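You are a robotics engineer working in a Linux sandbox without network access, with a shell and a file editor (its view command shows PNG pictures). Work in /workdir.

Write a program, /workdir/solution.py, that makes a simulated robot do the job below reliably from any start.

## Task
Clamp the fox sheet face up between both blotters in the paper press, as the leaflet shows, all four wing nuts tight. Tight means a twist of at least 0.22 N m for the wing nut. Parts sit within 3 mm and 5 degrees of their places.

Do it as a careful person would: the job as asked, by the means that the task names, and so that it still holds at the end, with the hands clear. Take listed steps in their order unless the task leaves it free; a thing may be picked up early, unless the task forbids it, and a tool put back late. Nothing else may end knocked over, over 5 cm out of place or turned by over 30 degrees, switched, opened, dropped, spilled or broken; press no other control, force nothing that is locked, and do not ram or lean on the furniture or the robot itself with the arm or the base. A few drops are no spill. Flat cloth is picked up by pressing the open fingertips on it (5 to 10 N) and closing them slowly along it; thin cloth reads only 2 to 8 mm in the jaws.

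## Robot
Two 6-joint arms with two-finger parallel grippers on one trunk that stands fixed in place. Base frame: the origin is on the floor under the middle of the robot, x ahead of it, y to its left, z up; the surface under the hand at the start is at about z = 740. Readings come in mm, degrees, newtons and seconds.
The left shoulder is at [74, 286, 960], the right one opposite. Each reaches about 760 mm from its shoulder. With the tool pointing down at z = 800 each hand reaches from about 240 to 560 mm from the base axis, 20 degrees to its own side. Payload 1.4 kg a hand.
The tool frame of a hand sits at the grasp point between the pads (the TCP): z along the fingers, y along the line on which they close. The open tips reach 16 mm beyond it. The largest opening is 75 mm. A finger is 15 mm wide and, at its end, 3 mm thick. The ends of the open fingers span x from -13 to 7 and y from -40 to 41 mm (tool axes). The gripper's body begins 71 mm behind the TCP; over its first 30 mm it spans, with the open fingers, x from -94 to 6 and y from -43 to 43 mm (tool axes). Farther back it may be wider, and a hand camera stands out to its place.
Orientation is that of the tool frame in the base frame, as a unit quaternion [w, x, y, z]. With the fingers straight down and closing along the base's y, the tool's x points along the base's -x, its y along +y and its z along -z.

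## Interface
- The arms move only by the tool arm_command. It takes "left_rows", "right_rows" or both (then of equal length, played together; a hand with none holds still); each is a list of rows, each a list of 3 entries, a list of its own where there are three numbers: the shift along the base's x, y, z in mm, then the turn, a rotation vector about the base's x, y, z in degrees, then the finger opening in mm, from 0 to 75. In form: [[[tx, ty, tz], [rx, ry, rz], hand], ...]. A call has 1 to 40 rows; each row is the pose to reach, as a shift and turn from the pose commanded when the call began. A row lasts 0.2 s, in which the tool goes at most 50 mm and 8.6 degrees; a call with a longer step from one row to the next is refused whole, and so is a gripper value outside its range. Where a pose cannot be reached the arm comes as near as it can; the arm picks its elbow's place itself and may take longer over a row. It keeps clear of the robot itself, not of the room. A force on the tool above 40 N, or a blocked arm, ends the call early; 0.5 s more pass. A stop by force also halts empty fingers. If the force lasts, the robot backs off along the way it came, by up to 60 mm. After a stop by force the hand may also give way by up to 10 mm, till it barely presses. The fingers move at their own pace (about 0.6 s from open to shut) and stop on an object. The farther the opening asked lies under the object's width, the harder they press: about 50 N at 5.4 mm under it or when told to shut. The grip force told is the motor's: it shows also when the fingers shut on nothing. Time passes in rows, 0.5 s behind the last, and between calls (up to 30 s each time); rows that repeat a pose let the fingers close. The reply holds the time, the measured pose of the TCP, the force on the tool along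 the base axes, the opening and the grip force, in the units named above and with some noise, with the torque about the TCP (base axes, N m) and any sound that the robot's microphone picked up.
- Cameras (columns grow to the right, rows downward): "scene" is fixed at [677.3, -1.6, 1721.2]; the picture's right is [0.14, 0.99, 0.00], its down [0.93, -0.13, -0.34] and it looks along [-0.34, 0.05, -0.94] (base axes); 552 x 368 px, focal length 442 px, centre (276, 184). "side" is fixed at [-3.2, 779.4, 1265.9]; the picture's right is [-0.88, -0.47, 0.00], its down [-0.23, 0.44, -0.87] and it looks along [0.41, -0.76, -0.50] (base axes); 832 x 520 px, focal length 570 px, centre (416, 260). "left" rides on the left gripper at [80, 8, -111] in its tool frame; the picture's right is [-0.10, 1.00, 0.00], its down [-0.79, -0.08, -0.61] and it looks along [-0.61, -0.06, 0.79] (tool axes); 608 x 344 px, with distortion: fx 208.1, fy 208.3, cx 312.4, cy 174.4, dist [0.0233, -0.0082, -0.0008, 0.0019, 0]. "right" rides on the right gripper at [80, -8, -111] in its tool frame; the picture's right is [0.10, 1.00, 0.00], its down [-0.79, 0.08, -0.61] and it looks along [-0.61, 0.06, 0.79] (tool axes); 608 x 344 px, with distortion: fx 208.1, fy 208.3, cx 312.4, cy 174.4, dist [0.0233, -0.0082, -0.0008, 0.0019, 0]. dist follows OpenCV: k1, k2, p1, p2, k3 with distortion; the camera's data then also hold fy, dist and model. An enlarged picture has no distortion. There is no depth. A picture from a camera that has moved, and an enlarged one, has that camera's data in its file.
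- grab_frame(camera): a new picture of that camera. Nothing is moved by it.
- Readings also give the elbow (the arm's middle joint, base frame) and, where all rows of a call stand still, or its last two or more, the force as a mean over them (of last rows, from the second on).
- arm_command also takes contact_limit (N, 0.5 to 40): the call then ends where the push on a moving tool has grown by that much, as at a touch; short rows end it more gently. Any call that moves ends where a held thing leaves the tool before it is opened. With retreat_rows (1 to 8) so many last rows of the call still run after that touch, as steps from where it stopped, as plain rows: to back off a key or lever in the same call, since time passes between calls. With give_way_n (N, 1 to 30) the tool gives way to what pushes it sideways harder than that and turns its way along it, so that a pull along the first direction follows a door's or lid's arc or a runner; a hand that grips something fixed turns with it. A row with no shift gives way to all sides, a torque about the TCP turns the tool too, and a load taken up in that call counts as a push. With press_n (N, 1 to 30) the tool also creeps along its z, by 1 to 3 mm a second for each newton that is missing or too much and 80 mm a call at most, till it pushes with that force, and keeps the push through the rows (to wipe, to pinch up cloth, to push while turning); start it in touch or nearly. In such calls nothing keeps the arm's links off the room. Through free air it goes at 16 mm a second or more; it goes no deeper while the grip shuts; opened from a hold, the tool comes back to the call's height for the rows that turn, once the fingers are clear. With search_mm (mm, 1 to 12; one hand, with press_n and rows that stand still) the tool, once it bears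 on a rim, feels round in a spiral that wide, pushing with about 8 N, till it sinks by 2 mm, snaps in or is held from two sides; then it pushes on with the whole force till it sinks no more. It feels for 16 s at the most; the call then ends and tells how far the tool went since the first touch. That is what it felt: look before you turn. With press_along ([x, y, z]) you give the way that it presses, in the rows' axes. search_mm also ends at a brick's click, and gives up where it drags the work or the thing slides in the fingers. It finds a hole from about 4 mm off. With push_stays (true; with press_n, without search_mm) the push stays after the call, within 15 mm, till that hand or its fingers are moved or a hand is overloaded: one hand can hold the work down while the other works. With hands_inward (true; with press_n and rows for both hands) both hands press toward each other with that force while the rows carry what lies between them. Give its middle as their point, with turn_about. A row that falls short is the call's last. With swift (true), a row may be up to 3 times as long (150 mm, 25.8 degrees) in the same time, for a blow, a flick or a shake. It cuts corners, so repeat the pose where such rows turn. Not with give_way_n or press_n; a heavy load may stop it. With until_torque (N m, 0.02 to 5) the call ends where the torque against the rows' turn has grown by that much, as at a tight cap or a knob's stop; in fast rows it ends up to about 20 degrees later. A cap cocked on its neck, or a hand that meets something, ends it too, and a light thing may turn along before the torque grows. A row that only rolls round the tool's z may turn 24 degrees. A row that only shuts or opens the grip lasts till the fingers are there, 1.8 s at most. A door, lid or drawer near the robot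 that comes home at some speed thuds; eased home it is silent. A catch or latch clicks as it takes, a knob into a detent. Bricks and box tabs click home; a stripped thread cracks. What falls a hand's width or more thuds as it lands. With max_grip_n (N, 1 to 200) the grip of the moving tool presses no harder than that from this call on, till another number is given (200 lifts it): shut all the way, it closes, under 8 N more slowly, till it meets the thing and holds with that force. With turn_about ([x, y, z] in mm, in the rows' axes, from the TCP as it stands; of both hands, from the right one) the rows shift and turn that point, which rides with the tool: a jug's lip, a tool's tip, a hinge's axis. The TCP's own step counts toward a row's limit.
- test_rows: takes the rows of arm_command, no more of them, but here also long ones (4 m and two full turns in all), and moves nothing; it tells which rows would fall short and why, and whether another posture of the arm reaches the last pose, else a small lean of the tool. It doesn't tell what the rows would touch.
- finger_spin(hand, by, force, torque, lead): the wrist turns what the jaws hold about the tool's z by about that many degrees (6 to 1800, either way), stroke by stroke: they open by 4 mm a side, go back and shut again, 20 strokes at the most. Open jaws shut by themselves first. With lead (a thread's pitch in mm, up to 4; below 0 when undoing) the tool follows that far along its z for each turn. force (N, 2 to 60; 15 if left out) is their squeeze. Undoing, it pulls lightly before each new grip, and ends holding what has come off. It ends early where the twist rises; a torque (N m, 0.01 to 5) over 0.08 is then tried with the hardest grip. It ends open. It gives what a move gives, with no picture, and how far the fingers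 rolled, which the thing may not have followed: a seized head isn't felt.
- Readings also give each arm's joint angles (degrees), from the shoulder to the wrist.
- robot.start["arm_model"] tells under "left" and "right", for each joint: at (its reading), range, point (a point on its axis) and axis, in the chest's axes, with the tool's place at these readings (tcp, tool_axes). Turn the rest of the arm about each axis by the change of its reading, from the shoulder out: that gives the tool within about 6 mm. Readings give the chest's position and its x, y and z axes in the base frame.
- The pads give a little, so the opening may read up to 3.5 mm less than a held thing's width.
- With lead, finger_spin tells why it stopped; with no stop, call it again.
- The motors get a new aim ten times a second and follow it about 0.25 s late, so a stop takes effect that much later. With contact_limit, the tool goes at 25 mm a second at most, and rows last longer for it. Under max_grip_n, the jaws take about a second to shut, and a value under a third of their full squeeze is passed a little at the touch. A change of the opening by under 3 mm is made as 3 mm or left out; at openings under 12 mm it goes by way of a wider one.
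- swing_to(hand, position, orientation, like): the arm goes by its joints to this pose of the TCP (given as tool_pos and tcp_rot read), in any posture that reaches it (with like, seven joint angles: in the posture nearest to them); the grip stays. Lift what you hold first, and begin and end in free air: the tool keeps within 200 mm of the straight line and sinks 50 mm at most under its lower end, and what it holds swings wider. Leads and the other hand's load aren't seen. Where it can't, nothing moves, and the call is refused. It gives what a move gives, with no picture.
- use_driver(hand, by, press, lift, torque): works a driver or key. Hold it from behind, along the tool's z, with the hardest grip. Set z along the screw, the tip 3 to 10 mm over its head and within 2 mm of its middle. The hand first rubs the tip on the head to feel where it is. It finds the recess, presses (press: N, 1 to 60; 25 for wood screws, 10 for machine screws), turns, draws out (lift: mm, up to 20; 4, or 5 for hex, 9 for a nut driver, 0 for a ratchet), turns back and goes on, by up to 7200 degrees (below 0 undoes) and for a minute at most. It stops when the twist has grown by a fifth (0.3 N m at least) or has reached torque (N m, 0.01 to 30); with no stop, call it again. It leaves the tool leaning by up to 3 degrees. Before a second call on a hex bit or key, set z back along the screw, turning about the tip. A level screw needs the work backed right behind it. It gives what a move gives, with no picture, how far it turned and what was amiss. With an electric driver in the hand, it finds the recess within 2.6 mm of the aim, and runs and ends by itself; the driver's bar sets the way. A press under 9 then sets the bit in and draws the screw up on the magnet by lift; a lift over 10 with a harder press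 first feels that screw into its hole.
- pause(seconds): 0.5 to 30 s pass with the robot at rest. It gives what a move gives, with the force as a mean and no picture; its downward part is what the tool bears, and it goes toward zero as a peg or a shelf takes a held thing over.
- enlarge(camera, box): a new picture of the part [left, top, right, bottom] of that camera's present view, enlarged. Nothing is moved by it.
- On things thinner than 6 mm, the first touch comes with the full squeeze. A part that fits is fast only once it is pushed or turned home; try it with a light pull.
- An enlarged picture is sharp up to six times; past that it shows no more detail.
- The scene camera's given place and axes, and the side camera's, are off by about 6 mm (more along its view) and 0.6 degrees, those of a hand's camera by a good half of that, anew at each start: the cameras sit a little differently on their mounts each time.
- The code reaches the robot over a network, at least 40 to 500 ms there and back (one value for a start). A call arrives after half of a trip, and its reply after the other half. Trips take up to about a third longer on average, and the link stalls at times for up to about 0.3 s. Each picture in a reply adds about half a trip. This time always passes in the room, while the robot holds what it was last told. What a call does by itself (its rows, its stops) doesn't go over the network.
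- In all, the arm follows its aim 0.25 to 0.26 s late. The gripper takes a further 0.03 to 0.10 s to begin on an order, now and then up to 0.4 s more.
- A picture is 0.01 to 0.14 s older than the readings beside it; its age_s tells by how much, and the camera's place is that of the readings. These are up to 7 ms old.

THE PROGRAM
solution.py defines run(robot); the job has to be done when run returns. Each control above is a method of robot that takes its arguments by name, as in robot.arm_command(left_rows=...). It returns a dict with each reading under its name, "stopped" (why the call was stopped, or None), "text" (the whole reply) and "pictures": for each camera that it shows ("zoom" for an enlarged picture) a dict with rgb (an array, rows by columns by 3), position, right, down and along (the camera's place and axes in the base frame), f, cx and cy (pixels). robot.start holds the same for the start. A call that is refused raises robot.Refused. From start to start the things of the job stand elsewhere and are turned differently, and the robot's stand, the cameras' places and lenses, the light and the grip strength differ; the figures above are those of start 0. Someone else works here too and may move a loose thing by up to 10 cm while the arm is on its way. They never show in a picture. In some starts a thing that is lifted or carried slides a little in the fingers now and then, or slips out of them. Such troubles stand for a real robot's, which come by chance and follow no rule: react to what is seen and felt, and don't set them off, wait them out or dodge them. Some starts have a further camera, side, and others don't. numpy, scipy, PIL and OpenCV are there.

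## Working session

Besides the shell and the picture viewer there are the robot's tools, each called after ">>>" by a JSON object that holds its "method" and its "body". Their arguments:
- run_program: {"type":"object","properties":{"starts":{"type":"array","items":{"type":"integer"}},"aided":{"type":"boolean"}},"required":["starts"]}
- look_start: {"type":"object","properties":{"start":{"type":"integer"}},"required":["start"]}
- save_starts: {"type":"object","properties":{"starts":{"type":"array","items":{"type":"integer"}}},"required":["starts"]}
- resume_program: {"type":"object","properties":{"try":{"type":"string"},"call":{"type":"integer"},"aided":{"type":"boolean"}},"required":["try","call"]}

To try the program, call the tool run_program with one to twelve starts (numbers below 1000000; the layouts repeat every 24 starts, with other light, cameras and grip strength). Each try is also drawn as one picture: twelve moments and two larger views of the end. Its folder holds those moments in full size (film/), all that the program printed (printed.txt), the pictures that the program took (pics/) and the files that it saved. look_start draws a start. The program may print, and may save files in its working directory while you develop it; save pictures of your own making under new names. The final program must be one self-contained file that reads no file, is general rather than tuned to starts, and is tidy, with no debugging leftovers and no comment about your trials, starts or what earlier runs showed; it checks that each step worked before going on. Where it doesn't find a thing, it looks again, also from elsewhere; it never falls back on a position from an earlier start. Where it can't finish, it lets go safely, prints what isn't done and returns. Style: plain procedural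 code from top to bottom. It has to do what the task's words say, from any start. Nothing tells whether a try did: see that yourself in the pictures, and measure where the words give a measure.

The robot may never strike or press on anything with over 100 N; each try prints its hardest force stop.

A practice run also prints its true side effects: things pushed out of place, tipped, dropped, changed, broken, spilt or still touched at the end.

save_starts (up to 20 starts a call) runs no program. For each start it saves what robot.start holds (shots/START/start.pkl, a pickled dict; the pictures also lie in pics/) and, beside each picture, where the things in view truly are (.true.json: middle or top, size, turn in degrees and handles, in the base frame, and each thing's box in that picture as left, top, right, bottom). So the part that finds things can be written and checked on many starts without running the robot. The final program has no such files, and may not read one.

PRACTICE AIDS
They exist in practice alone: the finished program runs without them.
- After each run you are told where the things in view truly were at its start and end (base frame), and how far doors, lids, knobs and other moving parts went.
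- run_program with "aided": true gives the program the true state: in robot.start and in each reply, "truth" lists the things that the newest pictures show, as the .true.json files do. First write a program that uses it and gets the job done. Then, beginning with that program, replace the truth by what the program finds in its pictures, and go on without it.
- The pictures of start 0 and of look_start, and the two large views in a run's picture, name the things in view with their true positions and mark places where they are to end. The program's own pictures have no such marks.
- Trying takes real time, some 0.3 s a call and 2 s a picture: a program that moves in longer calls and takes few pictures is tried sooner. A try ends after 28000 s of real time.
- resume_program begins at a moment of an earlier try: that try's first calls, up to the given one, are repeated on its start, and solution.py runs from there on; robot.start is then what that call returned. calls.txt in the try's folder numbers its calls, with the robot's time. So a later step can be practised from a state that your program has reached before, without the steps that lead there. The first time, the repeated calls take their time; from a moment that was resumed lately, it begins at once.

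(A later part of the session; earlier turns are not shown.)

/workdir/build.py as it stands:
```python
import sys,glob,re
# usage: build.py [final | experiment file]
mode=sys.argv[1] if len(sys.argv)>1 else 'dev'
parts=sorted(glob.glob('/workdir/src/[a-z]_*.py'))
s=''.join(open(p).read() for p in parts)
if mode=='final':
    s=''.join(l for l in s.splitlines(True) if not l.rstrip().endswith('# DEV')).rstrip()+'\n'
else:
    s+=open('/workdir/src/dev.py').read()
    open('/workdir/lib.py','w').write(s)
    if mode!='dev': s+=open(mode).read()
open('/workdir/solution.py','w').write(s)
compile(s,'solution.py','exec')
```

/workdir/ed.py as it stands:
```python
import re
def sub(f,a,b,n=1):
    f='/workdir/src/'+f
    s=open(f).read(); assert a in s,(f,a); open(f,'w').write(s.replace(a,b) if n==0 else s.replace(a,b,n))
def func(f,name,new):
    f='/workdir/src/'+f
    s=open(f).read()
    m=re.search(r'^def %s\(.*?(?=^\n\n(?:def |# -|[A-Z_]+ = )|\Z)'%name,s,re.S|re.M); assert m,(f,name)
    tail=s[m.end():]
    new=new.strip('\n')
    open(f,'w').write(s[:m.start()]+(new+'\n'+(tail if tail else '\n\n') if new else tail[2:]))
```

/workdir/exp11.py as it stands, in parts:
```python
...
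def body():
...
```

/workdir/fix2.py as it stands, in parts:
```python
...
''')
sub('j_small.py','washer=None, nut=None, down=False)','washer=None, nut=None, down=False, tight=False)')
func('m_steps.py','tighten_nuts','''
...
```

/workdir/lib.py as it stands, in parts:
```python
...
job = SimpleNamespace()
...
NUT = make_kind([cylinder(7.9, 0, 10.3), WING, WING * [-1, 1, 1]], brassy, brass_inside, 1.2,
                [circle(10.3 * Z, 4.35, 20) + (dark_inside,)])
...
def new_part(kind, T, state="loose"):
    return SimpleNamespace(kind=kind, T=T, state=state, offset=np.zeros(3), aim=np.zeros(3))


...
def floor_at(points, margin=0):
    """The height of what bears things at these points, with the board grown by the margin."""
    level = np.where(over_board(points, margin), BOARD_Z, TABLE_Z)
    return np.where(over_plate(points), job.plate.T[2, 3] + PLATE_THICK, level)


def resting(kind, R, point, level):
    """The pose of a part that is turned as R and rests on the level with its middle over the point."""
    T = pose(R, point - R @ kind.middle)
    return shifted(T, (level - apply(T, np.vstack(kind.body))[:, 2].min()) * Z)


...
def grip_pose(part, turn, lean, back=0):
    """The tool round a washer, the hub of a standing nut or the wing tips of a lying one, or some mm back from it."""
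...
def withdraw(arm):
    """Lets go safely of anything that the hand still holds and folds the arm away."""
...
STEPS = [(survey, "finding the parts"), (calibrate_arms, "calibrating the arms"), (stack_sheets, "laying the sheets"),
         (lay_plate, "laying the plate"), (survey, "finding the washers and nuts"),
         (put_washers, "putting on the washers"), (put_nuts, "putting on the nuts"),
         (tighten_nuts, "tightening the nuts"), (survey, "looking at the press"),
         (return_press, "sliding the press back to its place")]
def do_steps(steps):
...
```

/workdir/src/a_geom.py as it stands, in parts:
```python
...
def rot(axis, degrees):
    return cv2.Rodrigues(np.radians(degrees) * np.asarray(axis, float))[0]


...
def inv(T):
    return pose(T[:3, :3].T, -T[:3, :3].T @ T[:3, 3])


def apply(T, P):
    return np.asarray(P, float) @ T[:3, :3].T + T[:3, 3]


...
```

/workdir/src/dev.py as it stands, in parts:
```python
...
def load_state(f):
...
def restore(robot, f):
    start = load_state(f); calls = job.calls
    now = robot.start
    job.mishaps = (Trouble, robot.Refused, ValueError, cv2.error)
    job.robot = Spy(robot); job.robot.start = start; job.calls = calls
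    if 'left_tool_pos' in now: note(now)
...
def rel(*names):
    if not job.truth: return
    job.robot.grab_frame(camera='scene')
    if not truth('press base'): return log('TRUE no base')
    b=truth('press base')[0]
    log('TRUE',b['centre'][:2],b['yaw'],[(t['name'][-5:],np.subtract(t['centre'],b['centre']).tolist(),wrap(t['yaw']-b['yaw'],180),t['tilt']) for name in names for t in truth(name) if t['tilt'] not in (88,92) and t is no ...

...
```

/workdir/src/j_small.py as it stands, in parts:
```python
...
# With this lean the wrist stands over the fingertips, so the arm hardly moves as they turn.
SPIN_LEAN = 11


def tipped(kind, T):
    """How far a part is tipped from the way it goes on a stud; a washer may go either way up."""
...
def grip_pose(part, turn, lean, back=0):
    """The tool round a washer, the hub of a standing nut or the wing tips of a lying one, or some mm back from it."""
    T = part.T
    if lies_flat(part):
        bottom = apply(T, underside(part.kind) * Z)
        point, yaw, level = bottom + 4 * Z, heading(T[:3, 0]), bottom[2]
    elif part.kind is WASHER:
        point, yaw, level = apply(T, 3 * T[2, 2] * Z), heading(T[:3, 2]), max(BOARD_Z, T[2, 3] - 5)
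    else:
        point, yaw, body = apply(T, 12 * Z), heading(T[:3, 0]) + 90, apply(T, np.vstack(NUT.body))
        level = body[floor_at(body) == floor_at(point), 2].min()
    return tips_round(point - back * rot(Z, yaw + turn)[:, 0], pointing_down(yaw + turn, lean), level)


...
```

```bash
cd /workdir && grep -n "def pointing_down" -A6 src/a_geom.py; python3 - <<'E'
from off import *
load_state('runs/080_start154/state_washers.pkl')
nut=new_part(NUT,resting(NUT,rot(Z,30)@rot(X,-90),np.array([430.,0,750]),748.))
for turn in (0,180):
  for lean in (-25,-13,5,17,29,35,41):
    T=grip_pose(nut,turn,lean); h=inv(T)@nut.T
    print(turn,lean,'wing tip in tool',apply(h,np.array([19.8,0,12.6])),'axis',h[:3,2])
E
grep "MOVE.*(180, 41) -28" runs/080_start1{57,63}/log.txt runs/076_start151/log.txt -A9 | grep "_look\|bear\|down\|gap\|MOVE" | cut -c1-140 | head -40
```

```text
110:def pointing_down(yaw=0.0, lean=0.0):
111-    """Fingers down, the camera behind them as seen along yaw, the tips leaning ahead."""
112-    return rot(Z, yaw) @ rot(Y, -lean) @ FLIP
113-
114-
115-def ramp(x, low, high):
116-    return np.clip((x - low) / (high - low), 0, 1)
0 -25 wing tip in tool [ -0.86 -19.8   10.45] axis [-0.91  0.   -0.42]
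0 -13 wing tip in tool [ -0.53 -19.8   10.04] axis [-0.97  0.   -0.22]
0 5 wing tip in tool [ -0.25 -19.8    9.62] axis [-1.    0.    0.09]
0 17 wing tip in tool [  0.09 -19.8   10.55] axis [-0.96  0.    0.29]
0 29 wing tip in tool [  0.46 -19.8   11.04] axis [-0.87  0.    0.48]
0 35 wing tip in tool [  0.57 -19.8   11.16] axis [-0.82  0.    0.57]
0 41 wing tip in tool [  0.59 -19.8   11.23] axis [-0.75  0.    0.66]
180 -25 wing tip in tool [ 0.23 19.8  10.95] axis [0.91 0.   0.42]
180 -13 wing tip in tool [ 0.64 19.8  10.31] axis [0.97 0.   0.22]
180 5 wing tip in tool [ 0.95 19.8   9.51] axis [ 1.    0.   -0.09]
180 17 wing tip in tool [ 1.24 19.8  10.19] axis [ 0.96  0.   -0.29]
180 29 wing tip in tool [ 1.51 19.8  10.45] axis [ 0.87  0.   -0.48]
180 35 wing tip in tool [ 1.55 19.8  10.47] axis [ 0.82  0.   -0.57]
180 41 wing tip in tool [ 1.5  19.8  10.45] axis [ 0.75  0.   -0.66]
runs/080_start157/log.txt:[1351 #848] MOVE right [ 346.71 -115.42  755.57] 88.82 (180, 41) -28 [365.37 -74.8  770.96]
runs/080_start157/log.txt-[1361 #853] 244_look [ 1.27  0.04 -3.27  9.5  13.16 -8.94] 0.75
runs/080_start157/log.txt-[1367 #860] 245_look [0.63 0.04 0.51 1.44 0.61 2.15] 0.73
runs/080_start157/log.txt-[1371 #862] bear -2.11 [-1.6 -2.8  7.3]
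runs/080_start157/log.txt-[1371 #862] down [ 2.53  2.94 -2.11  1.04 -0.65  0.12] [-1.6 -2.8  7.3]
runs/080_start157/log.txt-[1372 #863] gap 16.50 39.50
runs/080_start163/log.txt:[1285 #879] MOVE left [379.9  -14.42 756.26] 91.97 (180, 41) -28 [386.46 -14.89 771.22]
runs/080_start163/log.txt-[1288 #882] 256_look [ 1.39 -0.59  3.78  1.37  0.46  0.97] 0.78
runs/080_start163/log.txt-[1291 #885] 257_look [-0.18 -0.36  0.38 -0.18  0.1   0.18] 0.71
runs/080_start163/log.txt-[1294 #887] bear 0.10 [-0.1  0.5  2.9]
runs/080_start163/log.txt-[1294 #887] down [ 2.47 -1.56  0.1  -0.53 -0.72  0.06] [-0.1  0.5  2.9]
runs/080_start163/log.txt-[1296 #888] gap 9.30 39.50
runs/080_start163/log.txt:[1337 #921] MOVE right [378.89 -13.45 756.1 ] 91.29 (180, 41) -28 [393.67 -15.06 771.2 ]
runs/080_start163/log.txt-[1350 #926] 267_look [-0.51  2.58  0.91 -0.01  0.82 -0.06] 0.77
runs/080_start163/log.txt-[1354 #930] 268_look [-0.14  0.44  0.66  0.2  -0.01  0.01] 0.72
runs/080_start163/log.txt-[1357 #932] bear -0.74 [-1.3 -0.2  3.3]
runs/080_start163/log.txt-[1357 #932] down [ 1.08  0.81 -0.74 -0.06 -0.35 -0.04] [-1.3 -0.2  3.3]
runs/080_start163/log.txt-[1359 #933] gap 37.40 39.50
runs/080_start163/log.txt-[1368 #939] bear -2.94 [-0.4 -0.3  1.8]
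runs/076_start151/log.txt:[963 #664] MOVE right [ 379.73 -187.77  755.89] 91.13 (180, 41) -28 [ 380.98 -131.47  771.18]
runs/076_start151/log.txt-[972 #669] 212_look [ 0.28 -2.22 -1.65 -9.2   5.92 -3.19] 0.75
runs/076_start151/log.txt-[976 #673] 213_look [ 0.15  0.52 -0.23 -0.67 -0.27 -0.85] 0.73
runs/076_start151/log.txt-[980 #675] bear -1.54 [-2.6  0.2  7.7]
runs/076_start151/log.txt-[980 #675] down [ 1.7  -1.35 -1.54 -1.25 -0.83  0.18] [-2.6  0.2  7.7]
runs/076_start151/log.txt-[981 #676] gap 14.30 39.50
```

```bash
cd /workdir && python3 - <<'E'
from ed import *
sub('j_small.py','''        level = body[floor_at(body) == floor_at(point), 2].min()
''','''        level, back = body[floor_at(body) == floor_at(point), 2].min(), back + max(0, lean) * SKID
''')
sub('j_small.py','''SPIN_LEAN = 11
''','''SPIN_LEAN = 11
# Leaning fingertips skid ahead as they bear down, by so many mm for each degree.
SKID = 0.08
''')
E
cat > exp41.py <<'E'
def run(robot):
    restore(robot, '/workdir/runs/080_start154/state_sheets.pkl')
    do_steps(STEPS[3:4])
    rel("blotter","fox sheet")
    for cam in ('left','right'): robot.grab_frame(camera=cam)
    for arm in job.arms: withdraw(arm)
E
python3 build.py exp41.py
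```

```text
(no output)
```

>>> {"method": "resume_program", "body": {"try": "080_start154", "call": 235, "aided": true}}

```text
start 154: the program ran to its end; ended at 370 s after 42 calls; force stops 0; side effects: none; picture: runs/082_start154/film.png
truly, at the start (base frame, mm): press base middle [558.0, 200.0, 776.0], turned -90.0 degrees; blotter middle [583.0, -58.0, 815.0], turned 90.0 degrees; fox sheet middle [583.0, -11.0, 805.0], turned -90.0 degrees; blotter middle [583.0, -108.0, 815.0], turned 90.0 degrees; press plate middle [507.0, 597.0, 767.0], turned -2.0 degrees; spacer washer middle [435.0, 426.0, 752.0], turned 26.0 degrees; spacer washer middle [407.0, 242.0, 752.0], turned 39.0 degrees; spacer washer middle [373.0, 381.0, 749.0], turned -172.0 degrees; spacer washer middle [372.0, 490.0, 749.0], turned 143.0 degrees; wing nut middle [425.0, 49.0, 756.0], turned -112.0 degrees; wing nut middle [426.0, -22.0, 758.0], turned 175.0 degrees; wing nut middle [426.0, -84.0, 758.0], turned -170.0 degrees; wing nut middle [426.0, -146.0, 758.0], turned -155.0 degrees; press drawing board middle [538.0, 200.0, 744.0], turned -90.0 degrees; folded shirt middle [503.0, -545.0, 771.0], turned -89.0 degrees; folded shirt middle [513.0, -541.0, 750.0], turned -91.0 degrees
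truly, at the end (base frame, mm): press base middle [558.0, 200.0, 776.0], turned -90.0 degrees; blotter middle [558.0, 199.0, 771.0], turned -90.0 degrees; fox sheet middle [558.0, 201.0, 772.0], turned -91.0 degrees; blotter middle [558.0, 201.0, 774.0], turned -91.0 degrees; press plate middle [557.0, 200.0, 794.0], turned -90.0 degrees; spacer washer middle [435.0, 426.0, 752.0], turned 26.0 degrees; spacer washer middle [407.0, 242.0, 752.0], turned 39.0 degrees; spacer washer middle [372.0, 381.0, 749.0], turned -172.0 degrees; spacer washer middle [372.0, 490.0, 749.0], turned 144.0 degrees; wing nut middle [425.0, 51.0, 756.0], turned -112.0 degrees; wing nut middle [426.0, -22.0, 758.0], turned 175.0 degrees; wing nut middle [426.0, -84.0, 758.0], turned -170.0 degrees; wing nut middle [426.0, -146.0, 758.0], turned -155.0 degrees
```

```bash
cd /workdir && grep "seat" runs/082_start154/log.txt | cut -c1-100; cat > exp42.py <<'E'
def run(robot):
    restore(robot, '/workdir/runs/080_start150/state_trouble1010.pkl'); job.troubled = True
    print(do_steps(STEPS[7:]))
    for arm in job.arms: withdraw(arm)
E
python3 build.py exp42.py
```

```text
[353 #262] seat -0.60 17.90 6.53 [ 1.2  0.  -2.6]
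[355 #263] seat -0.20 6.53 4.36 [0.3 1.8 2.6]
[357 #264] seat 0.30 4.36 5.84 [-1.1  0.9  5. ]
[357 #265] seated? 5.89
```

>>> {"method": "resume_program", "body": {"try": "080_start150", "call": 1010}}

```text
start 150: the program ran to its end; ended at 2374 s after 126 calls; force stops 0; side effects: none; picture: runs/083_start150/film.png
truly, at the start (base frame, mm): press base middle [508.0, 0.0, 776.0], turned -90.0 degrees; blotter middle [533.0, -258.0, 815.0], turned 90.0 degrees; fox sheet middle [533.0, -211.0, 805.0], turned -90.0 degrees; blotter middle [533.0, -308.0, 815.0], turned 90.0 degrees; press plate middle [523.0, 255.0, 767.0], turned -90.0 degrees; spacer washer middle [344.0, 128.0, 752.0], turned 7.0 degrees; spacer washer middle [440.0, 132.0, 752.0], turned 25.0 degrees; spacer washer middle [504.0, 379.0, 752.0], turned -63.0 degrees; spacer washer middle [360.0, 392.0, 752.0], turned -139.0 degrees; wing nut middle [394.0, -150.0, 756.0], turned -165.0 degrees; wing nut middle [376.0, -222.0, 758.0], turned 175.0 degrees; wing nut middle [376.0, -284.0, 758.0], turned -170.0 degrees; wing nut middle [376.0, -346.0, 758.0], turned -155.0 degrees; press drawing board middle [488.0, 0.0, 744.0], turned -90.0 degrees; sheet holder middle [533.0, -260.0, 762.0], turned -90.0 degrees
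truly, at the end (base frame, mm): press base middle [514.0, 0.0, 775.0], turned -92.0 degrees; blotter middle [514.0, -1.0, 770.0], turned -91.0 degrees; fox sheet middle [513.0, -2.0, 771.0], turned -92.0 degrees; blotter middle [514.0, -2.0, 773.0], turned -91.0 degrees; press plate middle [513.0, -1.0, 793.0], turned -91.0 degrees; spacer washer middle [413.0, -72.0, 789.0], turned -19.0 degrees; spacer washer middle [417.0, 78.0, 789.0], turned -103.0 degrees; spacer washer middle [609.0, -78.0, 791.0], turned -89.0 degrees; spacer washer middle [614.0, 71.0, 791.0], turned -161.0 degrees; wing nut middle [614.0, 72.0, 805.0], turned 57.0 degrees; wing nut middle [418.0, 77.0, 803.0], turned -121.0 degrees; wing nut middle [609.0, -78.0, 805.0], turned 41.0 degrees; wing nut middle [414.0, -73.0, 803.0], turned -30.0 degrees
True
```

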